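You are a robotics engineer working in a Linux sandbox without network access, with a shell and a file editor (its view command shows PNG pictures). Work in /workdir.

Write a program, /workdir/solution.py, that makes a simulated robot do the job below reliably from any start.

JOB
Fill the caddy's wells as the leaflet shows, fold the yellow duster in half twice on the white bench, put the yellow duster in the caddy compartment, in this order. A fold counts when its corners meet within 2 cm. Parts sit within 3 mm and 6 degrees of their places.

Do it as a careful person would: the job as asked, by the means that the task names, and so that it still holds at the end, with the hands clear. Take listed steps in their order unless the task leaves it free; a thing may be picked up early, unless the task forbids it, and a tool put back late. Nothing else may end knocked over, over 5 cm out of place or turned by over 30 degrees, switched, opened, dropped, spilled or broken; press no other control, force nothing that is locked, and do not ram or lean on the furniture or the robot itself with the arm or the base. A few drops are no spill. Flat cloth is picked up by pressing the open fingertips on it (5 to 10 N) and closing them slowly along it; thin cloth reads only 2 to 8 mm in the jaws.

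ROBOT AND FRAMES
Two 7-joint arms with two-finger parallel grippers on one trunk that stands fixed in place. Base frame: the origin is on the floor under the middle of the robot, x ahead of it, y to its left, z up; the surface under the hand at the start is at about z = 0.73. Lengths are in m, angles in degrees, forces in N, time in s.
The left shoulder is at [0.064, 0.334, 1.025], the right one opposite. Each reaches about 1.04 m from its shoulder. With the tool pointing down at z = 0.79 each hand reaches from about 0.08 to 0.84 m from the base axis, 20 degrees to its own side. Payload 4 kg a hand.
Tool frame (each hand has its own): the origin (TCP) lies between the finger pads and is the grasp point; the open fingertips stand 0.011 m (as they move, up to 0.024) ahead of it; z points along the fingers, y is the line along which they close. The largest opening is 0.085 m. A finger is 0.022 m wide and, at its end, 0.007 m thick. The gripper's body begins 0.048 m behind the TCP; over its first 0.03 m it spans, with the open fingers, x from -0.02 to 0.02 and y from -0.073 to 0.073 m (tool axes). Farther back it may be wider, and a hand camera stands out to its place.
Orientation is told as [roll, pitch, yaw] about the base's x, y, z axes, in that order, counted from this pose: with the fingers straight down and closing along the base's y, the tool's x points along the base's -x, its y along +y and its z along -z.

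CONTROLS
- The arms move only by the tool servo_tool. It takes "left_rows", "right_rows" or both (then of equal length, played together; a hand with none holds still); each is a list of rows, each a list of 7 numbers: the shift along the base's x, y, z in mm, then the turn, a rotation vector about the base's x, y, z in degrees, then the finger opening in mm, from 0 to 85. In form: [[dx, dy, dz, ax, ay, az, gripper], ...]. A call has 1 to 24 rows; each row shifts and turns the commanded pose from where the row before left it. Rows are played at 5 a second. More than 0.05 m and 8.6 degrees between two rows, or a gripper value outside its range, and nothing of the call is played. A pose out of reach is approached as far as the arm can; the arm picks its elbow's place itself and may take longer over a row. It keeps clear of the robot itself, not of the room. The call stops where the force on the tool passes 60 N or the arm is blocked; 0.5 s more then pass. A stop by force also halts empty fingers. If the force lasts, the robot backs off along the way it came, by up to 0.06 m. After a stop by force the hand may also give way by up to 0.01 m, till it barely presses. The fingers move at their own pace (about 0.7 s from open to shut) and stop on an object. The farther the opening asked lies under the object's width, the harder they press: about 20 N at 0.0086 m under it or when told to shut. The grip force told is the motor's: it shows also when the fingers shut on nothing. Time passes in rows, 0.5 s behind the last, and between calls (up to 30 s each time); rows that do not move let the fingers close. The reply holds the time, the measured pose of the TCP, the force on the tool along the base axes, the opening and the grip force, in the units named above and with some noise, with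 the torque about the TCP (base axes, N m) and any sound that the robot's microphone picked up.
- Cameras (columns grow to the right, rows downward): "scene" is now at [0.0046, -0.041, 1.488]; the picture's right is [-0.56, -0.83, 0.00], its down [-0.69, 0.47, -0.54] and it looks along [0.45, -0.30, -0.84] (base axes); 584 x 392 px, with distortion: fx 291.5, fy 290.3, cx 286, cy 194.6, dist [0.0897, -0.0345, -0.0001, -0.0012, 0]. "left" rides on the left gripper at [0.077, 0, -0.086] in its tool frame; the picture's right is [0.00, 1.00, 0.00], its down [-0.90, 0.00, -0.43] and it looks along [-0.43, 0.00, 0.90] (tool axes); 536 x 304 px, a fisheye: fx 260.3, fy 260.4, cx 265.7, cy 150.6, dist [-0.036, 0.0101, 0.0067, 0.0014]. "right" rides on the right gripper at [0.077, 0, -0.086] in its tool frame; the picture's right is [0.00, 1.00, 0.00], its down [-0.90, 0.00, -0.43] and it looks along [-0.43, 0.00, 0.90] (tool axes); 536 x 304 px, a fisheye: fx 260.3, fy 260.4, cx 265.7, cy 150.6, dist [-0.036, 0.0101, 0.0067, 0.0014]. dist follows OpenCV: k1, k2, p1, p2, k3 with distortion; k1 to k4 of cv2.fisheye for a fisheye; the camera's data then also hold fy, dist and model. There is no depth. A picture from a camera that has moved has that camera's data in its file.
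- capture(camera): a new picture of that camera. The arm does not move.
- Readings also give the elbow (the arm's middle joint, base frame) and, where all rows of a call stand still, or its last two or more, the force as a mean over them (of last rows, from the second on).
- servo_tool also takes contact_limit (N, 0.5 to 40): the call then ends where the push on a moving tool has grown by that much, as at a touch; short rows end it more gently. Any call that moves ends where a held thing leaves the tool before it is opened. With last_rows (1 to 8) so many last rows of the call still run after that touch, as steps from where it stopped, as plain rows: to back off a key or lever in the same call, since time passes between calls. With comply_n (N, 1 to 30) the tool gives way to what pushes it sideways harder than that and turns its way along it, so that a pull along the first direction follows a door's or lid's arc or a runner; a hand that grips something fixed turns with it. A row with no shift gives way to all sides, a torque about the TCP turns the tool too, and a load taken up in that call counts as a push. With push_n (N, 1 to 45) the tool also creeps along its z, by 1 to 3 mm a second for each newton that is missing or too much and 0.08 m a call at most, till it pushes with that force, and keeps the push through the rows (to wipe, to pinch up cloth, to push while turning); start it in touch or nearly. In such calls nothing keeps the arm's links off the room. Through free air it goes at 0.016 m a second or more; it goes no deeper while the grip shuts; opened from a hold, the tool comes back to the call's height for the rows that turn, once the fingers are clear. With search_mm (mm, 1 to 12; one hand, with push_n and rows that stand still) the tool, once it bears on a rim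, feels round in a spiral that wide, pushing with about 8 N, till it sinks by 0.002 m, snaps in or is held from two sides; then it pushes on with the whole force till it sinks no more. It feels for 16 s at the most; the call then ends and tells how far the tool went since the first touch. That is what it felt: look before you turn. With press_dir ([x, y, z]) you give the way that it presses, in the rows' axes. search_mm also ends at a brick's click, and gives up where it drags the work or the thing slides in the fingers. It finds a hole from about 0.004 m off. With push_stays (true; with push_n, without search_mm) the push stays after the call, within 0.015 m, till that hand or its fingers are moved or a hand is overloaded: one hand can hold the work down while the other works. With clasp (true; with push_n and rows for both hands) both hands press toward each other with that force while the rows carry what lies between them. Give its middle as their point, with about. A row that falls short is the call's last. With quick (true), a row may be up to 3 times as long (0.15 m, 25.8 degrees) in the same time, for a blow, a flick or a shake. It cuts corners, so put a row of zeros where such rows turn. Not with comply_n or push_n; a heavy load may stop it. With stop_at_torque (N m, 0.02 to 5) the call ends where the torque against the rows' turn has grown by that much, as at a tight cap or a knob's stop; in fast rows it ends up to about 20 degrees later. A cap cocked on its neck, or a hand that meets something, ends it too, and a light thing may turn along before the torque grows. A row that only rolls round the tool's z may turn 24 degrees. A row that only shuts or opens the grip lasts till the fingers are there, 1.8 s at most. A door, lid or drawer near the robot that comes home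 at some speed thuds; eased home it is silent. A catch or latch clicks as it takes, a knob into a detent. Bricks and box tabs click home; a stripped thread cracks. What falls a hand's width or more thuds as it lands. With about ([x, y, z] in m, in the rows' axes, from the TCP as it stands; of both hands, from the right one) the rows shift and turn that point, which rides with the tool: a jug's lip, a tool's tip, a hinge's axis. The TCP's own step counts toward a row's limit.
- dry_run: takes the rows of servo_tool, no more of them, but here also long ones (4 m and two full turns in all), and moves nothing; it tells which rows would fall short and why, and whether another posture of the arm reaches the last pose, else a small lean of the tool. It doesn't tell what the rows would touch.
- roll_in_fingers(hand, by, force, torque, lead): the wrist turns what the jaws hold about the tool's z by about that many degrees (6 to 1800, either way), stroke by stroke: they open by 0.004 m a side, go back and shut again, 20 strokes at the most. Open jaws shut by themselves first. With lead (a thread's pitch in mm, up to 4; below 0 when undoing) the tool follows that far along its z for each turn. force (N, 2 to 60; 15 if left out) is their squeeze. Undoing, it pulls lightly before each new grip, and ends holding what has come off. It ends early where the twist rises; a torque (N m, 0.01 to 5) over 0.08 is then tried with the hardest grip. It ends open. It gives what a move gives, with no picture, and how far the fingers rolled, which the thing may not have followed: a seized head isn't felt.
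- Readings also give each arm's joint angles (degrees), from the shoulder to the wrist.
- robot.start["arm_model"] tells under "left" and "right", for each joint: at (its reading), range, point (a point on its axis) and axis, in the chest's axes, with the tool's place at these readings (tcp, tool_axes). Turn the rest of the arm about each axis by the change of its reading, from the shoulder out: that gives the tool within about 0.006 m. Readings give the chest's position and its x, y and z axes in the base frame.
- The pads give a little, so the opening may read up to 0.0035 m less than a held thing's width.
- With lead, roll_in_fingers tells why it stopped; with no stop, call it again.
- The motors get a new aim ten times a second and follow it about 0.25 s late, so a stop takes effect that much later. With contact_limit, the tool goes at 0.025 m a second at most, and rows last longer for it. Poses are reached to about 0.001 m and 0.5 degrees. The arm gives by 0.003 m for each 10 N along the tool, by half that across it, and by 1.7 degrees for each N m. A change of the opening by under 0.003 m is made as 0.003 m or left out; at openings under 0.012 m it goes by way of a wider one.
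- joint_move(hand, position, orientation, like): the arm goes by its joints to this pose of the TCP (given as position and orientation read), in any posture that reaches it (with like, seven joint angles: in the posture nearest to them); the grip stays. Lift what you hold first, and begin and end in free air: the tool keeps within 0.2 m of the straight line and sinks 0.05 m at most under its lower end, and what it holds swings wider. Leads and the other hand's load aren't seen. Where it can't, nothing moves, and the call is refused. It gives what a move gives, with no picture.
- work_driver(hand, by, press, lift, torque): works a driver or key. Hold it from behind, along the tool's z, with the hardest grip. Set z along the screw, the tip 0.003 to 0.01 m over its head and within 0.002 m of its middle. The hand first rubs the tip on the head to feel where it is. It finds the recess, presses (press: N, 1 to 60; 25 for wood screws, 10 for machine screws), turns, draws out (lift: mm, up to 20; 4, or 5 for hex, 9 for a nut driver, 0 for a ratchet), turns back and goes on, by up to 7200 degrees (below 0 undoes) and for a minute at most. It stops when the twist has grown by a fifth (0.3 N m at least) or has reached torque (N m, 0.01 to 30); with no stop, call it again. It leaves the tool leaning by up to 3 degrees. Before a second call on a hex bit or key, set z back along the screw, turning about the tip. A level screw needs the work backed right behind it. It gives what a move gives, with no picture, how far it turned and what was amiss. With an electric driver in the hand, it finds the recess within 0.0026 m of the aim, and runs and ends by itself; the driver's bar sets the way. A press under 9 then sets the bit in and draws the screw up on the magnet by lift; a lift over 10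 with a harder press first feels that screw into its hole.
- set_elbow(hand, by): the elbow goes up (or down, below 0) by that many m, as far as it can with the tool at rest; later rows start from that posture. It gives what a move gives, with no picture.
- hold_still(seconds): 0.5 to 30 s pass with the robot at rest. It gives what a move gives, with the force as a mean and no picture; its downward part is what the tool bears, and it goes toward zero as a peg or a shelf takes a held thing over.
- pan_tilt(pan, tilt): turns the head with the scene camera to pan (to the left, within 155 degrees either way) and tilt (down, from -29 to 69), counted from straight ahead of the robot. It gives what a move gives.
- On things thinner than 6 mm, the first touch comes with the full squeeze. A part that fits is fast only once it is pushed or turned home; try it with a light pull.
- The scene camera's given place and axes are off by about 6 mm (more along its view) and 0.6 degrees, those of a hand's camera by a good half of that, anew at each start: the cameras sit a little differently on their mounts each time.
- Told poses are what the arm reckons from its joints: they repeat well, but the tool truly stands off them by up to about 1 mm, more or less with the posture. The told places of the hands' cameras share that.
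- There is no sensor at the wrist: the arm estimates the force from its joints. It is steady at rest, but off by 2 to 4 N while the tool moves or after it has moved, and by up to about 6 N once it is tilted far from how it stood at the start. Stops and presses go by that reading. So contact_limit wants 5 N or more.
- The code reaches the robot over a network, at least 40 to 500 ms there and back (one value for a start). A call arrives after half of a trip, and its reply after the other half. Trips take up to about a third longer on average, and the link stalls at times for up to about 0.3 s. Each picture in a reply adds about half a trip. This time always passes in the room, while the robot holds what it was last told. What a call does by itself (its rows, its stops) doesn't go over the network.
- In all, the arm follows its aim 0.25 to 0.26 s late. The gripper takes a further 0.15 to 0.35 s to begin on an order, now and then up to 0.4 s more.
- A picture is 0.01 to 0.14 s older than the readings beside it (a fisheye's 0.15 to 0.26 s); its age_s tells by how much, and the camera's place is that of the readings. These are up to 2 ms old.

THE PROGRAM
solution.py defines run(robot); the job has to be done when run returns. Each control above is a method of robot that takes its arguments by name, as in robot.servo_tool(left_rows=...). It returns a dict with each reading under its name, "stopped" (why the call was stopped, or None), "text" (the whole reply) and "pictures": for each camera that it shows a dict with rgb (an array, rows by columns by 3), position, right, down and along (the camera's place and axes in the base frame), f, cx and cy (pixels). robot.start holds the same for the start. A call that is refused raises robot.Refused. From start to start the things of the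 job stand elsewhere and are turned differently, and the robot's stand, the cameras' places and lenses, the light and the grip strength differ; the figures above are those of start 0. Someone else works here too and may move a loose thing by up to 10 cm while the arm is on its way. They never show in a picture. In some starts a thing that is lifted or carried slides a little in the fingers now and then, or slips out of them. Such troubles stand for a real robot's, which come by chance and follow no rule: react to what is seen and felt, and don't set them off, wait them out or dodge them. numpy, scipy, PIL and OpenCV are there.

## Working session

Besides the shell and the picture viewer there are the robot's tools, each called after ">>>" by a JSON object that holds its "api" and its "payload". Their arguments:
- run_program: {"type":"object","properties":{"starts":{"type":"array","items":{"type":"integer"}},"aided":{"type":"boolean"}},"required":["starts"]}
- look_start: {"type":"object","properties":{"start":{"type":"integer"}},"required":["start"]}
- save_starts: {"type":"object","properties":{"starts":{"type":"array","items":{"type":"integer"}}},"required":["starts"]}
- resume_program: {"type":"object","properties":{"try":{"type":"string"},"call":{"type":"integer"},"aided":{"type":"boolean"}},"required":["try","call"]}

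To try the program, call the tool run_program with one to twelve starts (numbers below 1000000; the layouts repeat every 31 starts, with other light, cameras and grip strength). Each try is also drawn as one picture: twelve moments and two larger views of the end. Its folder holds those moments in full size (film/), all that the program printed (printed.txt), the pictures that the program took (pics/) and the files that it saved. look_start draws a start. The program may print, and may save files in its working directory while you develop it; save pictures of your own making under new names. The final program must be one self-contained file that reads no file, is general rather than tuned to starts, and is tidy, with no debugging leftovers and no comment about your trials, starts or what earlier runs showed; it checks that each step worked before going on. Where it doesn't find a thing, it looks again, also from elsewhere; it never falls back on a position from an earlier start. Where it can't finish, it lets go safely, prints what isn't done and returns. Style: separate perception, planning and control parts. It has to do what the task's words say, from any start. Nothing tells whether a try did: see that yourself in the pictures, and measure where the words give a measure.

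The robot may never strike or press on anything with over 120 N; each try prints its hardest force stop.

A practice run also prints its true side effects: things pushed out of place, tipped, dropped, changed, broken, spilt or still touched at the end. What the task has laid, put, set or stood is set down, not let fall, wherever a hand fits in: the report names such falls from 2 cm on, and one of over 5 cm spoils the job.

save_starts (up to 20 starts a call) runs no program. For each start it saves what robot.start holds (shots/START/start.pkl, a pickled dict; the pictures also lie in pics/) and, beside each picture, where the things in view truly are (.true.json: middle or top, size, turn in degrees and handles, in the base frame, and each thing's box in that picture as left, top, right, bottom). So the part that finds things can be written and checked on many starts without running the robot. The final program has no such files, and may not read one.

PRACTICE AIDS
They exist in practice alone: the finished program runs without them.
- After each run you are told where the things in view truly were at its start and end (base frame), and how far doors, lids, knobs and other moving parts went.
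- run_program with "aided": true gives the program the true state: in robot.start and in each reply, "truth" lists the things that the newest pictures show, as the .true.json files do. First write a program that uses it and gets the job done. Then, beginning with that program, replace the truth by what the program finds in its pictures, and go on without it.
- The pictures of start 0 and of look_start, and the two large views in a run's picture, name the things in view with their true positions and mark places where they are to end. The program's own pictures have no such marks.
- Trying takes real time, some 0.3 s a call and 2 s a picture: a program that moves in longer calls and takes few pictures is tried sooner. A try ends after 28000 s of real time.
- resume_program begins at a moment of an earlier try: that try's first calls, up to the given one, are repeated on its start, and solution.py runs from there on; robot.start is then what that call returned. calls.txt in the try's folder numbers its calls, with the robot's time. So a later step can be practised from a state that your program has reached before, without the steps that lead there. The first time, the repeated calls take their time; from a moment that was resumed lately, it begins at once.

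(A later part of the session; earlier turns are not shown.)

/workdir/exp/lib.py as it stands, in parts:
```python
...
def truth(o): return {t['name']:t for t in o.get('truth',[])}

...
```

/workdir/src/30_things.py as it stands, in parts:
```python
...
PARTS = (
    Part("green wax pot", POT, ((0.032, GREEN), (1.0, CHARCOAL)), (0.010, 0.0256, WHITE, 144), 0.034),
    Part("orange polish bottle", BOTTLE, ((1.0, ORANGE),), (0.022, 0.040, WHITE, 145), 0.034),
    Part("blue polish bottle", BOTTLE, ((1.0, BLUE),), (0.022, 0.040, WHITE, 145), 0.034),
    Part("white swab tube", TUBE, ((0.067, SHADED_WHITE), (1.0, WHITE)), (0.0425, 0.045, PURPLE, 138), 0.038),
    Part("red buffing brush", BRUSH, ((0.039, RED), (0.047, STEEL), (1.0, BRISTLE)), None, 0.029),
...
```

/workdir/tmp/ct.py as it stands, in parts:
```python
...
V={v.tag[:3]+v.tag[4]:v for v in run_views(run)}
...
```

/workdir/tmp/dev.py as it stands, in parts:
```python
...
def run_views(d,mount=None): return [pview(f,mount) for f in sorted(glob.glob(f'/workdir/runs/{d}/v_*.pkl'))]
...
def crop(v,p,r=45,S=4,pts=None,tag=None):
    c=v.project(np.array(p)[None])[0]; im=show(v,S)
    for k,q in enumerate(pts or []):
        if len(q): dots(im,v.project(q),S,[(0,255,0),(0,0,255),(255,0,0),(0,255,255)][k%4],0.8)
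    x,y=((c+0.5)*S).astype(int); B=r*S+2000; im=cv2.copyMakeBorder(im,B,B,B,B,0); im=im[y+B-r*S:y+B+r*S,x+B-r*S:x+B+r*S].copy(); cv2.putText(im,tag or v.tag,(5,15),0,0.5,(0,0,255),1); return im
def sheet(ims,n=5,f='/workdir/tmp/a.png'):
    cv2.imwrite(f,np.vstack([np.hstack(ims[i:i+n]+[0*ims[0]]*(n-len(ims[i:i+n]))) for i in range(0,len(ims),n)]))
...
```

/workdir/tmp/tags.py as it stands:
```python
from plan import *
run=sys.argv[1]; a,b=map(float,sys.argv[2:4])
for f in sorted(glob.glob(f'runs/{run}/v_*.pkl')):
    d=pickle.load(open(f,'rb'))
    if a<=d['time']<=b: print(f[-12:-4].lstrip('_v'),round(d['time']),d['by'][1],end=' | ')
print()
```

>>> {"api": "run_program", "payload": {"starts": [440,460,447,502,512,516,505,507,509,510], "aided": true}}

```text
start 440: the program ran to its end; ended at 504 s after 347 calls; force stops 0; side effects: none; picture: runs/046_start440/film.png
truly, at the start (base frame, m): wooden caddy middle [0.395, 0.069, 0.752], turned -139.0 degrees; green wax pot middle [0.518, 0.237, 0.761], turned -45.0 degrees; orange polish bottle middle [0.68, 0.077, 0.744], turned 38.0 degrees; blue polish bottle middle [0.637, 0.041, 0.768], turned -30.0 degrees; white swab tube middle [0.513, 0.354, 0.764], turned 151.0 degrees; red buffing brush middle [0.574, 0.421, 0.766], turned 15.0 degrees; yellow duster middle [0.696, -0.146, 0.73], its own corners [[0.514, -0.165, 0.731], [0.707, -0.323, 0.731], [0.869, -0.13, 0.731], [0.676, 0.027, 0.731]], 100% lying open; white bench top [0.653, 0.049, 0.73], turned -45.0 degrees; caddy compartment top [0.378, 0.089, 0.745], turned -139.0 degrees; light switch rocker middle [0.731, 0.377, 1.193], turned to 7.0 degrees (shut -7.0, open 7.0); polishing kit leaflet middle [0.766, 0.204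, 0.863], turned -45.0 degrees; polishing project board middle [0.459, 0.11, 0.734], turned -45.0 degrees; door lever middle [0.502, 0.66, 1.021], turned to -0.0 degrees (shut 0.0, open 40.0)
truly, at the end (base frame, m): wooden caddy middle [0.395, 0.069, 0.752], turned -139.0 degrees; green wax pot middle [0.523, 0.059, 0.769], turned -65.0 degrees; orange polish bottle middle [0.483, 0.024, 0.785], turned -125.0 degrees; blue polish bottle middle [0.447, -0.007, 0.785], turned -5.0 degrees; white swab tube middle [0.413, -0.036, 0.781], turned 99.0 degrees; red buffing brush middle [0.383, -0.063, 0.783], turned 25.0 degrees; yellow duster middle [0.696, -0.146, 0.73], its own corners [[0.514, -0.165, 0.731], [0.707, -0.323, 0.731], [0.869, -0.13, 0.731], [0.676, 0.027, 0.731]], 100% lying open; white bench top [0.653, 0.049, 0.73], turned -45.0 degrees; caddy compartment top [0.377, 0.089, 0.745], turned -139.0 degrees; polishing project board middle [0.459, 0.11, 0.734], turned -45.0 degrees; polishing kit leaflet middle [0.766, 0.204, 0.863], turned -45.0 degrees
truly, parts that move: light switch rocker turns from -7 (shut) to 7 (open) degrees: 7 at the start, 7 to 7 on the way, 7 at the end; door lever turns from 0 (shut) to 40 (open) degrees: -0 at the start, -0 to -0 on the way, -0 at the end
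blue polish bottle: the left hand did not get there: stopped in row 7 (left hand): the held thing left the tool; the commanded pose is now the measured one
blue polish bottle: it is not where it was seen
blue polish bottle: it can't be set down as it lies in the fingers
Filled

start 460: the program ran to its end; ended at 310 s after 239 calls; force stops 0; side effects: none; picture: runs/046_start460/film.png
truly, at the start (base frame, m): wooden caddy middle [0.499, 0.079, 0.752], turned -45.0 degrees; green wax pot middle [0.549, 0.262, 0.761], turned -132.0 degrees; orange polish bottle middle [0.725, 0.063, 0.745], turned 37.0 degrees; blue polish bottle middle [0.369, 0.172, 0.768], turned 139.0 degrees; white swab tube middle [0.671, 0.033, 0.764], turned 155.0 degrees; red buffing brush middle [0.572, 0.351, 0.766], turned -144.0 degrees; yellow duster middle [0.767, -0.145, 0.73], its own corners [[0.584, -0.129, 0.731], [0.743, -0.321, 0.731], [0.939, -0.163, 0.731], [0.781, 0.03, 0.731]], 100% lying open; white bench top [0.724, 0.049, 0.73], turned -45.0 degrees; caddy compartment top [0.481, 0.061, 0.745], turned -45.0 degrees; polishing project board middle [0.53, 0.11, 0.734], turned -45.0 degrees; polishing kit leaflet middle [0.836, 0.204, 0.863], turned -45.0 degrees
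truly, at the end (base frame, m): wooden caddy middle [0.499, 0.079, 0.752], turned -45.0 degrees; green wax pot middle [0.5, 0.208, 0.769], turned -142.0 degrees; orange polish bottle middle [0.538, 0.171, 0.785], turned -128.0 degrees; blue polish bottle middle [0.572, 0.137, 0.785], turned 142.0 degrees; white swab tube middle [0.603, 0.106, 0.781], turned 147.0 degrees; red buffing brush middle [0.633, 0.076, 0.783], turned -156.0 degrees; yellow duster middle [0.767, -0.145, 0.73], its own corners [[0.584, -0.129, 0.731], [0.743, -0.321, 0.731], [0.939, -0.163, 0.731], [0.781, 0.03, 0.731]], 100% lying open; white bench top [0.724, 0.049, 0.73], turned -45.0 degrees; caddy compartment top [0.481, 0.061, 0.745], turned -45.0 degrees; polishing project board middle [0.53, 0.11, 0.734], turned -45.0 degrees; polishing kit leaflet middle [0.836, 0.204, 0.863], turned -45.0 degrees
truly, parts that move: door lever turns from 0 (shut) to 40 (open) degrees: -0 at the start, -0 to -0 on the way, -0 at the end
Filled

start 447: the program ran to its end; ended at 364 s after 223 calls; force stops 0; side effects: none; picture: runs/046_start447/film.png
truly, at the start (base frame, m): wooden caddy middle [0.457, -0.042, 0.752], turned -37.0 degrees; green wax pot middle [0.618, 0.072, 0.761], turned 21.0 degrees; orange polish bottle middle [0.717, 0.004, 0.768], turned -50.0 degrees; blue polish bottle middle [0.511, 0.173, 0.777], turned -45.0 degrees; white swab tube middle [0.524, 0.262, 0.764], turned -98.0 degrees; red buffing brush middle [0.609, 0.258, 0.766], turned -169.0 degrees; yellow duster middle [0.74, -0.233, 0.73], its own corners [[0.558, -0.212, 0.731], [0.712, -0.408, 0.731], [0.912, -0.254, 0.731], [0.758, -0.058, 0.731]], 100% lying open; white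 bench top [0.689, -0.057, 0.73], turned -45.0 degrees; caddy compartment top [0.441, -0.063, 0.745], turned -37.0 degrees; light switch rocker middle [0.766, 0.271, 1.193], turned to 7.0 degrees (shut -7.0, open 7.0); polishing project board middle [0.494, 0.004, 0.734], turned -45.0 degrees; polishing kit leaflet middle [0.801, 0.098, 0.863], turned -45.0 degrees; door lever middle [0.538, 0.554, 1.021], turned to -0.0 degrees (shut 0.0, open 40.0)
truly, at the end (base frame, m): wooden caddy middle [0.457, -0.043, 0.752], turned -37.0 degrees; green wax pot middle [0.439, 0.086, 0.769], turned 10.0 degrees; orange polish bottle middle [0.482, 0.054, 0.785], turned 171.0 degrees; blue polish bottle middle [0.521, 0.025, 0.785], turned -56.0 degrees; white swab tube middle [0.556, -0.002, 0.781], turned -137.0 degrees; red buffing brush middle [0.589, -0.027, 0.783], turned 20.0 degrees; yellow duster middle [0.74, -0.233, 0.73], its own corners [[0.558, -0.212, 0.731], [0.712, -0.408, 0.731], [0.912, -0.254, 0.731], [0.758, -0.058, 0.731]], 100% lying open; white bench top [0.689, -0.057, 0.73], turned -45.0 degrees; caddy compartment top [0.441, -0.063, 0.745], turned -37.0 degrees; polishing project board middle [0.494, 0.003, 0.734], turned -45.0 degrees; polishing kit leaflet middle [0.807, 0.105, 0.863], turned -47.0 degrees
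truly, parts that move: light switch rocker turns from -7 (shut) to 7 (open) degrees: 7 at the start, 7 to 7 on the way, 7 at the end; door lever turns from 0 (shut) to 40 (open) degrees: -0 at the start, -0 to -0 on the way, -0 at the end
red buffing brush: the fingers met something on the way down
red buffing brush: the fingers met something on the way down
red buffing brush: the fingers met something on the way down
Filled

start 502: the program ran to its end; ended at 364 s after 269 calls; force stops 0; side effects: none; picture: runs/046_start502/film.png
truly, at the start (base frame, m): wooden caddy middle [0.395, 0.069, 0.752], turned -139.0 degrees; green wax pot middle [0.518, 0.237, 0.761], turned -45.0 degrees; orange polish bottle middle [0.68, 0.077, 0.744], turned 38.0 degrees; blue polish bottle middle [0.637, 0.041, 0.768], turned -30.0 degrees; white swab tube middle [0.513, 0.354, 0.764], turned 151.0 degrees; red buffing brush middle [0.574, 0.421, 0.766], turned 15.0 degrees; yellow duster middle [0.696, -0.146, 0.73], its own corners [[0.514, -0.165, 0.731], [0.707, -0.323, 0.731], [0.869, -0.13, 0.731], [0.676, 0.027, 0.731]], 100% lying open; white bench top [0.653, 0.049, 0.73], turned -45.0 degrees; caddy compartment top [0.378, 0.089, 0.745], turned -139.0 degrees; light switch rocker middle [0.731, 0.377, 1.193], turned to 7.0 degrees (shut -7.0, open 7.0); door lever middle [0.502, 0.66, 1.021], turned to -0.0 degrees (shut 0.0, open 40.0); polishing project board middle [0.459, 0.11, 0.734], turned -45.0 degrees; polishing kit leaflet middle [0.766, 0.204, 0.863], turned -45.0 degrees
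truly, at the end (base frame, m): wooden caddy middle [0.395, 0.069, 0.752], turned -139.0 degrees; green wax pot middle [0.523, 0.059, 0.769], turned -65.0 degrees; orange polish bottle middle [0.483, 0.025, 0.785], turned 44.0 degrees; blue polish bottle middle [0.447, -0.006, 0.785], turned -71.0 degrees; white swab tube middle [0.414, -0.036, 0.781], turned 99.0 degrees; red buffing brush middle [0.382, -0.063, 0.783], turned -14.0 degrees; yellow duster middle [0.696, -0.146, 0.73], its own corners [[0.514, -0.165, 0.731], [0.707, -0.323, 0.731], [0.869, -0.13, 0.731], [0.676, 0.027, 0.731]], 100% lying open; white bench top [0.653, 0.049, 0.73], turned -45.0 degrees; caddy compartment top [0.378, 0.089, 0.745], turned -139.0 degrees; polishing project board middle [0.459, 0.11, 0.734], turned -45.0 degrees; polishing kit leaflet middle [0.766, 0.204, 0.863], turned -45.0 degrees
truly, parts that move: light switch rocker turns from -7 (shut) to 7 (open) degrees: 7 at the start, 7 to 7 on the way, 7 at the end; door lever turns from 0 (shut) to 40 (open) degrees: -0 at the start, -0 to -0 on the way, -0 at the end
Filled

start 512: the program ran to its end; ended at 212 s after 134 calls; force stops 0; side effects: none; picture: runs/046_start512/film.png
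truly, at the start (base frame, m): wooden caddy middle [0.482, 0.051, 0.752], turned -49.0 degrees; green wax pot middle [0.592, 0.264, 0.761], turned -133.0 degrees; orange polish bottle middle [0.727, 0.129, 0.777], turned 131.0 degrees; blue polish bottle middle [0.514, 0.272, 0.777], turned 147.0 degrees; white swab tube middle [0.588, 0.335, 0.743], turned -45.0 degrees; red buffing brush middle [0.613, 0.168, 0.775], turned 152.0 degrees; yellow duster middle [0.756, -0.168, 0.73], its own corners [[0.573, -0.18, 0.731], [0.76, -0.346, 0.731], [0.929, -0.159, 0.731], [0.743, 0.006, 0.731]], 100% lying open; white bench top [0.724, 0.049, 0.73], turned -45.0 degrees; caddy compartment top [0.463, 0.034, 0.745], turned -49.0 degrees; polishing project board middle [0.53, 0.11, 0.734], turned -45.0 degrees; polishing kit leaflet middle [0.836, 0.204, 0.863], turned -45.0 degrees; door lever middle [0.573, 0.66, 1.021], turned to -0.0 degrees (shut 0.0, open 40.0)
truly, at the end (base frame, m): wooden caddy middle [0.482, 0.051, 0.752], turned -49.0 degrees; green wax pot middle [0.492, 0.179, 0.769], turned -144.0 degrees; orange polish bottle middle [0.509, 0.146, 0.792], turned -23.0 degrees; blue polish bottle middle [0.514, 0.272, 0.777], turned 147.0 degrees; white swab tube middle [0.588, 0.335, 0.743], turned -45.0 degrees; red buffing brush middle [0.613, 0.168, 0.775], turned 152.0 degrees; yellow duster middle [0.756, -0.168, 0.73], its own corners [[0.573, -0.18, 0.731], [0.76, -0.346, 0.731], [0.929, -0.159, 0.731], [0.743, 0.006, 0.731]], 100% lying open; white bench top [0.724, 0.049, 0.73], turned -45.0 degrees; caddy compartment top [0.463, 0.034, 0.745], turned -49.0 degrees; polishing project board middle [0.53, 0.11, 0.734], turned -45.0 degrees
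truly, parts that move: door lever turns from 0 (shut) to 40 (open) degrees: -0 at the start, -0 to -0 on the way, -0 at the end
orange polish bottle: it does not sit in its well

start 516: the program ran to its end; ended at 428 s after 318 calls; force stops 0; side effects: none; picture: runs/046_start516/film.png
truly, at the start (base frame, m): wooden caddy middle [0.439, -0.015, 0.752], turned -43.0 degrees; green wax pot middle [0.544, 0.252, 0.752], turned 138.0 degrees; orange polish bottle middle [0.613, 0.067, 0.777], turned 123.0 degrees; blue polish bottle middle [0.68, -0.008, 0.744], turned 39.0 degrees; white swab tube middle [0.676, -0.042, 0.764], turned 30.0 degrees; red buffing brush middle [0.564, 0.108, 0.775], turned -43.0 degrees; yellow duster middle [0.723, -0.202, 0.73], its own corners [[0.54, -0.2, 0.731], [0.713, -0.379, 0.731], [0.897, -0.205, 0.731], [0.723, -0.026, 0.731]], 100% lying open; white bench top [0.689, -0.057, 0.73], turned -45.0 degrees; caddy compartment top [0.421, -0.034, 0.745], turned -43.0 degrees; polishing project board middle [0.468, 0.017, 0.734], turned -43.0 degrees; light switch rocker middle [0.766, 0.271, 1.193], turned to 7.0 degrees (shut -7.0, open 7.0); polishing kit leaflet middle [0.801, 0.098, 0.863], turned -45.0 degrees
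truly, at the end (base frame, m): wooden caddy middle [0.439, -0.015, 0.752], turned -43.0 degrees; green wax pot middle [0.435, 0.114, 0.769], turned 118.0 degrees; orange polish bottle middle [0.474, 0.078, 0.785], turned 2.0 degrees; blue polish bottle middle [0.509, 0.046, 0.785], turned 144.0 degrees; white swab tube middle [0.541, 0.015, 0.781], turned 7.0 degrees; red buffing brush middle [0.572, -0.013, 0.783], turned -54.0 degrees; yellow duster middle [0.723, -0.202, 0.73], its own corners [[0.54, -0.2, 0.731], [0.713, -0.379, 0.731], [0.897, -0.205, 0.731], [0.723, -0.026, 0.731]], 100% lying open; white bench top [0.689, -0.057, 0.73], turned -45.0 degrees; caddy compartment top [0.421, -0.034, 0.745], turned -43.0 degrees; polishing project board middle [0.468, 0.017, 0.734], turned -43.0 degrees; door lever middle [0.538, 0.554, 1.021], turned to -0.0 degrees (shut 0.0, open 40.0); polishing kit leaflet middle [0.801, 0.098, 0.863], turned -45.0 degrees; light switch rocker middle [0.766, 0.271, 1.193], turned to 7.0 degrees (shut -7.0, open 7.0)
truly, parts that move: light switch rocker turns from -7 (shut) to 7 (open) degrees: 7 at the start, 7 to 7 on the way, 7 at the end; door lever turns from 0 (shut) to 40 (open) degrees: -0 at the start, -0 to -0 on the way, -0 at the end
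Filled

start 505: the program ran to its end; ended at 255 s after 172 calls; force stops 0; side effects: none; picture: runs/046_start505/film.png
truly, at the start (base frame, m): wooden caddy middle [0.359, -0.147, 0.752], turned -90.0 degrees; green wax pot middle [0.631, -0.029, 0.752], turned 121.0 degrees; orange polish bottle middle [0.544, -0.193, 0.777], turned -107.0 degrees; blue polish bottle middle [0.548, -0.304, 0.768], turned 176.0 degrees; white swab tube middle [0.49, -0.303, 0.764], turned 134.0 degrees; red buffing brush middle [0.547, 0.034, 0.766], turned 18.0 degrees; yellow duster middle [0.434, -0.493, 0.73], its own corners [[0.301, -0.368, 0.731], [0.306, -0.617, 0.731], [0.559, -0.614, 0.731], [0.553, -0.365, 0.731]], 100% lying open; white bench top [0.497, -0.327, 0.73], turned -90.0 degrees; caddy compartment top [0.333, -0.147, 0.745], turned -90.0 degrees; primer can middle [0.717, -0.627, 0.809], turned -105.0 degrees; polishing project board middle [0.402, -0.147, 0.734], turned -90.0 degrees; polishing kit leaflet middle [0.686, -0.297, 0.863], turned -90.0 degrees; silicone tub middle [0.697, -0.807, 0.78], turned -76.0 degrees
truly, at the end (base frame, m): wooden caddy middle [0.359, -0.147, 0.752], turned -90.0 degrees; green wax pot middle [0.451, -0.057, 0.769], turned 132.0 degrees; orange polish bottle middle [0.451, -0.109, 0.785], turned 105.0 degrees; blue polish bottle middle [0.452, -0.157, 0.785], turned -154.0 degrees; white swab tube middle [0.451, -0.202, 0.781], turned 163.0 degrees; red buffing brush middle [0.451, -0.244, 0.783], turned 9.0 degrees; yellow duster middle [0.434, -0.493, 0.73], its own corners [[0.301, -0.368, 0.731], [0.306, -0.617, 0.731], [0.559, -0.614, 0.731], [0.553, -0.365, 0.731]], 100%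 lying open; white bench top [0.497, -0.327, 0.73], turned -90.0 degrees; caddy compartment top [0.333, -0.147, 0.745], turned -90.0 degrees; polishing project board middle [0.402, -0.147, 0.734], turned -90.0 degrees; polishing kit leaflet middle [0.686, -0.297, 0.863], turned -90.0 degrees
truly, parts that move: door lever turns from 0 (shut) to 40 (open) degrees: -0 at the start, -0 to -0 on the way, -0 at the end
Filled

start 507: the program ran to its end; ended at 222 s after 165 calls; force stops 0; side effects: none; picture: runs/046_start507/film.png
truly, at the start (base frame, m): wooden caddy middle [0.47, 0.041, 0.752], turned -47.0 degrees; green wax pot middle [0.585, 0.163, 0.761], turned 26.0 degrees; orange polish bottle middle [0.525, 0.231, 0.777], turned -22.0 degrees; blue polish bottle middle [0.543, 0.332, 0.768], turned 9.0 degrees; white swab tube middle [0.689, 0.002, 0.765], turned -78.0 degrees; red buffing brush middle [0.73, 0.052, 0.766], turned 40.0 degrees; yellow duster middle [0.723, -0.131, 0.73], its own corners [[0.54, -0.129, 0.731], [0.713, -0.308, 0.731], [0.897, -0.135, 0.731], [0.723, 0.044, 0.73]], 100% lying open; white bench top [0.689, 0.014, 0.73], turned -45.0 degrees; caddy compartment top [0.451, 0.023, 0.745], turned -47.0 degrees; polishing project board middle [0.501, 0.07, 0.734], turned -47.0 degrees; light switch rocker middle [0.766, 0.342, 1.193], turned to 7.0 degrees (shut -7.0, open 7.0); polishing kit leaflet middle [0.801, 0.169, 0.863], turned -45.0 degrees
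truly, at the end (base frame, m): wooden caddy middle [0.47, 0.041, 0.752], turned -47.0 degrees; green wax pot middle [0.476, 0.17, 0.769], turned 26.0 degrees; orange polish bottle middle [0.512, 0.131, 0.785], turned 176.0 degrees; blue polish bottle middle [0.545, 0.096, 0.785], turned -43.0 degrees; white swab tube middle [0.574, 0.063, 0.781], turned 2.0 degrees; red buffing brush middle [0.603, 0.032, 0.783], turned 21.0 degrees; yellow duster middle [0.723, -0.131, 0.73], its own corners [[0.54, -0.129, 0.731], [0.713, -0.308, 0.731], [0.897, -0.135, 0.731], [0.723, 0.045, 0.731]], 100% lying open; white bench top [0.689, 0.014, 0.73], turned -45.0 degrees; caddy compartment top [0.451, 0.023, 0.745], turned -47.0 degrees; polishing project board middle [0.501, 0.07, 0.734], turned -47.0 degrees; polishing kit leaflet middle [0.801, 0.169, 0.863], turned -45.0 degrees
truly, parts that move: light switch rocker turns from -7 (shut) to 7 (open) degrees: 7 at the start, 7 to 7 on the way, 7 at the end; door lever turns from 0 (shut) to 40 (open) degrees: -0 at the start, -0 to -0 on the way, -0 at the end
Filled

start 509: the program ran to its end; ended at 271 s after 160 calls; force stops 0; side effects: none; picture: runs/046_start509/film.png
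truly, at the start (base frame, m): wooden caddy middle [0.457, -0.042, 0.752], turned -37.0 degrees; green wax pot middle [0.618, 0.072, 0.761], turned 21.0 degrees; orange polish bottle middle [0.717, 0.004, 0.768], turned -50.0 degrees; blue polish bottle middle [0.511, 0.173, 0.777], turned -45.0 degrees; white swab tube middle [0.524, 0.262, 0.764], turned -98.0 degrees; red buffing brush middle [0.609, 0.258, 0.766], turned -169.0 degrees; yellow duster middle [0.74, -0.233, 0.73], its own corners [[0.558, -0.212, 0.731], [0.712, -0.408, 0.731], [0.912, -0.254, 0.731], [0.758, -0.058, 0.731]], 100% lying open; white bench top [0.689, -0.057, 0.73], turned -45.0 degrees; caddy compartment top [0.441, -0.063, 0.745], turned -37.0 degrees; polishing project board middle [0.494, 0.004, 0.734], turned -45.0 degrees; polishing kit leaflet middle [0.801, 0.098, 0.863], turned -45.0 degrees; door lever middle [0.538, 0.554, 1.021], turned to -0.0 degrees (shut 0.0, open 40.0)
truly, at the end (base frame, m): wooden caddy middle [0.457, -0.042, 0.752], turned -37.0 degrees; green wax pot middle [0.44, 0.085, 0.769], turned 10.0 degrees; orange polish bottle middle [0.482, 0.054, 0.785], turned 171.0 degrees; blue polish bottle middle [0.521, 0.025, 0.785], turned -56.0 degrees; white swab tube middle [0.556, -0.001, 0.781], turned -135.0 degrees; red buffing brush middle [0.589, -0.027, 0.783], turned 20.0 degrees; yellow duster middle [0.74, -0.233, 0.73], its own corners [[0.558, -0.212, 0.731], [0.712, -0.408, 0.731], [0.912, -0.254, 0.731], [0.758, -0.058, 0.731]], 100% lying open; white bench top [0.689, -0.057, 0.73], turned -45.0 degrees; caddy compartment top [0.441, -0.063, 0.745], turned -37.0 degrees; polishing project board middle [0.494, 0.003, 0.734], turned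 -45.0 degrees; polishing kit leaflet middle [0.806, 0.105, 0.863], turned -47.0 degrees
truly, parts that move: door lever turns from 0 (shut) to 40 (open) degrees: -0 at the start, -0 to -0 on the way, -0 at the end
Filled

start 510: the program ran to its end; ended at 267 s after 158 calls; force stops 0; side effects: none; picture: runs/046_start510/film.png
truly, at the start (base frame, m): wooden caddy middle [0.464, -0.027, 0.752], turned -45.0 degrees; green wax pot middle [0.597, 0.112, 0.761], turned -34.0 degrees; orange polish bottle middle [0.683, -0.034, 0.768], turned 83.0 degrees; blue polish bottle middle [0.527, 0.183, 0.777], turned 82.0 degrees; white swab tube middle [0.579, 0.247, 0.764], turned -76.0 degrees; red buffing brush middle [0.423, 0.187, 0.766], turned -2.0 degrees; yellow duster middle [0.735, -0.222, 0.73], its own corners [[0.552, -0.226, 0.731], [0.731, -0.399, 0.731], [0.908, -0.22, 0.731], [0.729, -0.048, 0.731]], 100% lying open; white bench top [0.689, -0.057, 0.73], turned -45.0 degrees; caddy compartment top [0.445, -0.045, 0.745], turned -45.0 degrees; polishing project board middle [0.494, 0.004, 0.734], turned -45.0 degrees; door lever middle [0.538, 0.554, 1.021], turned to -0.0 degrees (shut 0.0, open 40.0); polishing kit leaflet middle [0.801, 0.098, 0.863], turned -45.0 degrees
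truly, at the end (base frame, m): wooden caddy middle [0.464, -0.027, 0.752], turned -45.0 degrees; green wax pot middle [0.466, 0.102, 0.769], turned -44.0 degrees; orange polish bottle middle [0.503, 0.064, 0.785], turned -56.0 degrees; blue polish bottle middle [0.537, 0.031, 0.785], turned 73.0 degrees; white swab tube middle [0.568, 0.0, 0.781], turned 104.0 degrees; red buffing brush middle [0.598, -0.03, 0.783], turned -13.0 degrees; yellow duster middle [0.735, -0.222, 0.73], its own corners [[0.552, -0.226, 0.731], [0.731, -0.399, 0.731], [0.908, -0.22, 0.731], [0.729, -0.048, 0.731]], 100% lying open; white bench top [0.689, -0.057, 0.73], turned -45.0 degrees; caddy compartment top [0.446, -0.045, 0.745], turned -45.0 degrees; polishing project board middle [0.494, 0.003, 0.734], turned -45.0 degrees; polishing kit leaflet middle [0.801, 0.098, 0.863], turned -45.0 degrees
truly, parts that move: door lever turns from 0 (shut) to 40 (open) degrees: -0 at the start, -0 to -0 on the way, -0 at the end
Filled
```

```bash
cd /workdir; for s in 512 447 509; do echo == $s; grep -v "STOP.*as much as was asked\|DOWN\|SEATED" runs/046_start$s/log.txt | cut -c1-420; done
```

```text
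== 512
  25.1 CALIBRATED left 0.99
  49.5 SURVEY ['g', 'o', 'b', 'w', 'r'] [1.4, 9.6, 0.8, 1.8, 2.0] [ 0.9131 -0.0519  2.2568 -0.0256  1.5294 -1.4872]
  49.5 MOVE green wax pot True left 0.0 0 [  63.   24.   53.  112.  -23.   56. -119.]
  62.4 TAKE green wax pot 0.52 [0.5626 0.2566 0.3371]
  74.9 SIGHT 0.61 [-0.5757 -0.7001 -0.1281] 0.1 0.6 0.0407
  87.0 MOVE orange polish bottle True left 0.4 -1 [  50.   39.   48.  101.  -34.   56. -118.]
  94.3 TAKE orange polish bottle 0.34 [ 1.5355 -2.6555  0.2493]
 111.2 SIGHT 0.44 [-3.3527  0.1203 -0.119 ] 5.4 0.6 0.03
 118.1 FELT {} [ 0.7338 -0.048  -7.8373] [-4.   0.5  8.5]
 125.7 SETBACK it does not sit in its well
 211.5 SETBACK not found: orange polish bottle
 211.5 EXC                                              ~~~~~~~~~~^^ |   File "solution.py", line 2082, in fill_all |     self.fill(part) |     ~~~~~~~~~^^^^^^ |   File "solution.py", line 2109, in fill |     bench.look_again(self.part, everything=setbacks % 2 == 0) |     ~~~~~~~~~~~~~~~~^^^^^^^^^^^^^^^^^^^^^^^^^^^^^^^^^^^^^^^^^ |   File "solution.py", line 2056, in look_again |     self.search([], [last + 0.05 * lef
 211.5 END cpu 40
== 447
  25.5 CALIBRATED left 0.99
  52.2 SURVEY ['g', 'o', 'b', 'w', 'r'] [0.7, 1.4, 1.0, 1.1, 2.0] [ 2.7702  1.8759  1.4064 -3.0159  6.171   0.6761]
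  52.2 MOVE green wax pot True left 0.0 0 [  63.   23.   32.  107.  -14.   55. -124.]
  65.0 TAKE green wax pot 0.67 [ 0.1027 -0.3371  0.43  ]
  77.9 SIGHT 0.75 [-0.25   -0.3912 -0.0197] 0.0 0.6 0.0408
  90.1 MOVE orange polish bottle True left 1.5 -12 [  53.   34.   30.  102.  -21.   50. -113.]
  97.5 TAKE orange polish bottle 0.46 [ 0.4251 -1.0287  0.2751]
 113.9 SIGHT 0.58 [-1.4925  0.0468 -0.0715] 0.1 0.6 0.0295
 126.2 MOVE blue polish bottle True left 0.0 0 [ 32.  44.   0.  76.  -3.  71. -10.]
 132.9 TAKE blue polish bottle 0.77 [ 0.4279 -0.3184  0.1561]
 146.8 SIGHT 0.66 [-0.8904 -0.074  -0.1258] -0.1 0.5 0.0295
 153.1 FELT {} [-0.0648  0.0271  0.0751] [-0.6  0.7  6.6]
 160.6 MOVE white swab tube True left 0.1 0 [ 34.  43.   1.  79.  -0.  58. -13.]
 166.6 TAKE white swab tube 0.7 [ 0.8885 -0.2352  0.3394]
 180.6 SIGHT 0.9 [-0.8827 -0.0758 -0.0511] -0.0 0.1 0.0256
 192.7 MOVE red buffing brush True left 3.5 -6 [33. 48. -2. 68.  2. 65. -5.]
 204.2 TAKE red buffing brush 0.53 [ 1.0274 -0.5216  0.1646]
 208.2 SETBACK the fingers met something on the way down
 228.1 MOVE red buffing brush True left 3.8 -6 [ -2.  47. -27.  63.  20.  74. 118.]
 243.5 TAKE red buffing brush 0.49 [ 0.2521 -0.0584  0.0522]
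 247.8 SETBACK the fingers met something on the way down
 268.9 MOVE red buffing brush True left 3.8 -6 [ -1.  46. -24.  63.  18.  74. 119.]
 284.2 TAKE red buffing brush 0.5 [ 0.6352 -0.03    0.2062]
 288.8 SETBACK the fingers met something on the way down
 310.0 MOVE red buffing brush True left 3.8 -6 [  1.  46. -21.  63.  15.  73. 120.]
 325.7 TAKE red buffing brush 0.54 [0.406 0.037 0.053]
 343.9 SIGHT 0.77 [-1.4664 -0.4097  0.1009] 0.0 0.2 0.0252
 350.2 FELT {} [0.2708 0.1313 0.2507] [-3.   0.5  8.9]
 363.1 END cpu 21
== 509
  27.2 CALIBRATED left 0.99
  56.0 SURVEY ['g', 'o', 'b', 'w', 'r'] [0.8, 0.9, 1.2, 1.2, 1.6] [-0.6102  2.2748 -6.4008  1.9099  3.7338  0.3308]
  56.0 MOVE green wax pot True left 0.0 0 [  73.   25.   48.  108.  -22.   57. -115.]
  70.2 TAKE green wax pot 0.72 [0.2062 0.2658 0.2896]
  84.5 SIGHT 0.73 [-0.0307  0.6647 -0.1801] -0.0 0.3 0.0406
  98.1 MOVE orange polish bottle True left 0.9 -12 [  60.   36.   42.  103.  -30.   52. -105.]
 107.3 TAKE orange polish bottle 0.54 [0.2583 0.1199 0.0766]
 125.6 SIGHT 0.58 [ 0.1705  0.0296 -0.0638] 0.2 0.9 0.0294
 139.4 MOVE blue polish bottle True left 0.0 0 [ 38.  45.  12.  76. -11.  72.  -3.]
 147.3 TAKE blue polish bottle 0.73 [-0.2151  0.0747  0.2514]
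 162.5 SIGHT 0.65 [-0.3789  0.0428 -0.0665] -0.0 0.3 0.0301
 175.9 MOVE white swab tube True left 0.1 0 [ 41.  43.  14.  79. -11.  59.  -5.]
 182.3 TAKE white swab tube 0.73 [-0.3917  0.3405  0.0843]
 198.0 SIGHT 0.9 [-1.4836 -0.1299  4.2096] -1.3 0.3 0.0256
 205.1 FELT {} [ -0.1148  -0.3101 -15.7316] [-3.9  3.5  7.8]
 205.1 STOP 125 servo_tool stopped in row 8 (left hand): it sank and bears again, or is held from two sides; the commanded pose is now th
 208.6 FELT {'search_mm': 2.5} [-1.2589 -0.5938  1.5105] [-2.3 -0.2  0.7]
 216.5 MOVE red buffing brush True left 3.5 -6 [38. 48. 10. 68. -8. 65.  2.]
 229.5 TAKE red buffing brush 0.6 [-0.0456  0.4871  0.217 ]
 249.4 SIGHT 0.74 [ 0.2255 -0.4491 -0.0301] -0.0 0.3 0.0253
 269.9 END cpu 15
```

```bash
cd /workdir && for s in 440 502 516 505 507 510; do echo == $s; grep "FORCE\|ENDS\|SETBACK\|MOVE\|PUT\|SHORT\|DRY\|SOUND\|END " runs/046_start$s/log.txt | cut -c1-130 | uniq | grep -v "True .* 0\.[0-9] \|True .* 1\.[0-9] "; done
```

```text
== 440
  81.8 MOVE blue polish bottle False left 15.3 0 [  49.   44.   34.   84.  -26.   61. -130.]
 118.0 PUT blue polish bottle 0.7 [-0.2379  0.2363 -1.2628]
 118.0 MOVE orange polish bottle False left 11.2 0 [  78.   14.   35.  119.  -10.   50. -137.]
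 153.7 PUT orange polish bottle 0.78 [-0.3507  0.6266 -0.3861]
 153.7 MOVE orange polish bottle False left 8.8 -30 [  60.   24.   40.  106.  -18.   56. -133.]
 195.6 PUT orange polish bottle 0.65 [ 0.1207  0.2959 -0.9429]
 244.4 SETBACK the left hand did not get there: stopped in row 7 (left hand): the held thing left the tool; the commanded pose is 
 298.7 MOVE blue polish bottle False right 10.9 50 [  62.   40.   31.   88.  -23.   58. -116.]
 305.7 SETBACK it is not where it was seen
 314.8 MOVE blue polish bottle False right 11.0 0 [ 44.  29.  10.  92.  -6.  59. -72.]
 334.4 SETBACK it can't be set down as it lies in the fingers
 351.9 MOVE blue polish bottle False right 8.3 40 [ 60.  28.  11.  94.  -6.  58. -86.]
 393.7 PUT blue polish bottle 0.53 [ 0.2842 -0.4975 -1.1423]
 504.1 END cpu 35
== 502
  74.6 MOVE blue polish bottle False left 15.3 0 [  41.   41.   19.   83.  -15.   58. -139.]
 107.4 PUT blue polish bottle 0.66 [-0.4678  0.2317  0.0032]
 107.4 MOVE orange polish bottle False left 11.2 0 [  63.   13.   17.  118.   -5.   49. -144.]
 140.0 PUT orange polish bottle 0.72 [-0.062  -0.2529 -1.7458]
 140.0 FORCE ENDS
 140.0 MOVE orange polish bottle False left 11.2 0 [  50.   23.   26.  105.  -12.   55. -140.]
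 153.0 ENDS width 0.0764 0.0753
 170.1 PUT orange polish bottle 0.67 [ 1.0447 -0.1295  0.967 ]
 194.8 MOVE orange polish bottle False right 8.9 60 [  52.   38.   16.   88.  -12.   56. -126.]
 231.4 PUT orange polish bottle 0.59 [ 1.3739 -1.1448 -2.5797]
 363.6 END cpu 24
== 516
 118.9 MOVE white swab tube False left 19.3 20 [ 47.  36.  25.  96. -18.  51.  -5.]
 153.8 PUT white swab tube 0.9 [-0.2814  0.7098 -0.9347]
 153.8 MOVE blue polish bottle False left 11.5 10 [ 60.  46.  20.  62. -15.  75.  -2.]
 188.4 PUT blue polish bottle 0.67 [ 1.3309 -0.9912 -2.1301]
 188.4 FORCE ENDS
 188.4 MOVE blue polish bottle False left 11.4 0 [ 58.  29.  19.  93. -11.  59.   4.]
 202.6 ENDS width 0.0765 0.0753
 222.1 PUT blue polish bottle 0.73 [ 0.9815  0.1662 -1.8067]
 248.1 DRY 186 right hand would fall short: row 22 (row 22: the arm would meet the robot's body; short by 0.001 m and 4.0 degrees;
 254.1 MOVE blue polish bottle False left 11.1 0 [ 26.   6.  18. 110.  -2.  64.  82.]
 285.3 PUT blue polish bottle 0.65 [ 0.797  -1.5004 -0.7338]
 290.3 MOVE blue polish bottle False right 8.9 40 [-113.   11.  -50.  108.   10.   65.   70.]
 327.3 PUT blue polish bottle 0.54 [ 0.6431 -0.8557 -0.4516]
 428.2 END cpu 31
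== 505
 254.1 END cpu 17
== 507
 184.3 SHORT 132 [('left', array([0.5718, 0.0707, 0.8534]), array([0.5735, 0.0648, 0.8606]), array([27., 49., -3., 68.,  7., 68., 
 221.9 END cpu 16
== 510
 265.9 END cpu 16
```

```bash
cd /workdir && cat tmp/ct.py; python3 tmp/tags.py 046_start512 85 150; cat > tmp/v9.py <<'E'
from u3 import *
d=sys.argv[1]; p=PARTS['gobwr'.index(sys.argv[2])]; V={v.tag[:3]:v for v in run_views(d)}; ims=[]
for k in sys.argv[3:]:
    v=V[k]; t=v.truth.get(p.name)
    if t: ims.append(crop(v,t['centre'],70,2,tag='%s %s tilt %s'%(k,v.by[1],t['tilt']))); print(k,t['centre'],t['tilt'],t['yaw'])
sheet(ims,5)
E

```

```text
from plan import *
# usage: ct.py RUN_startN tag... : pictures by tag
run=sys.argv[1]; ims=[]; S=float(os.environ.get('S',.9)); C=int(os.environ.get('C',3))
V={v.tag[:3]+v.tag[4]:v for v in run_views(run)}
for t in sys.argv[2:]:
    v=[V[k] for k in V if k.startswith(t)][0]
    im=show(v,2); im=cv2.resize(im,(int(536*S),int(304*S)),interpolation=cv2.INTER_AREA); cv2.putText(im,v.tag[:3]+' '+v.by[1]+' '+v.by[2],(3,12),0,0.45,(0,0,255),1); ims.append(im)
    if os.environ.get('T'):
        print(t,{k:(np.round(x.get('centre',0),4).tolist(),x.get('tilt'),x.get('yaw')) for k,x in (v.truth or {}).items() if any(w in k for w in os.environ['T'].split(','))}, v.tool and v.tool.p.round(4))
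ims+=[0*ims[0]]*(-len(ims)%C)
sheet(ims,C)
063_left 87 carry_out | 070_left 94 take | 079_left 111 carry_to | 088_left 126 carry_out | 092_left 131 look_over | 095_left 134 look_over | 098_left 138 look_over | 101_left 144 look_over | 104_left 149 look_over | 
```

```bash
cd /workdir && python3 tmp/v9.py 046_start512 o $(ls runs/046_start512/v_*left.pkl | sed 's/.*v_//; s/_left.pkl//' | sed -n '2,25p') | awk 'NR%3==1'
```

```text
006 [0.727, 0.129, 0.777] 0 131.0
015 [0.727, 0.129, 0.777] 0 131.0
027 [0.727, 0.129, 0.777] 0 131.0
039 [0.727, 0.129, 0.777] 0 131.0
063 [0.727, 0.129, 0.777] 0 131.0
088 [0.509, 0.146, 0.792] 39 -23.0
098 [0.509, 0.146, 0.792] 39 -23.0
107 [0.509, 0.146, 0.792] 39 -23.0
```

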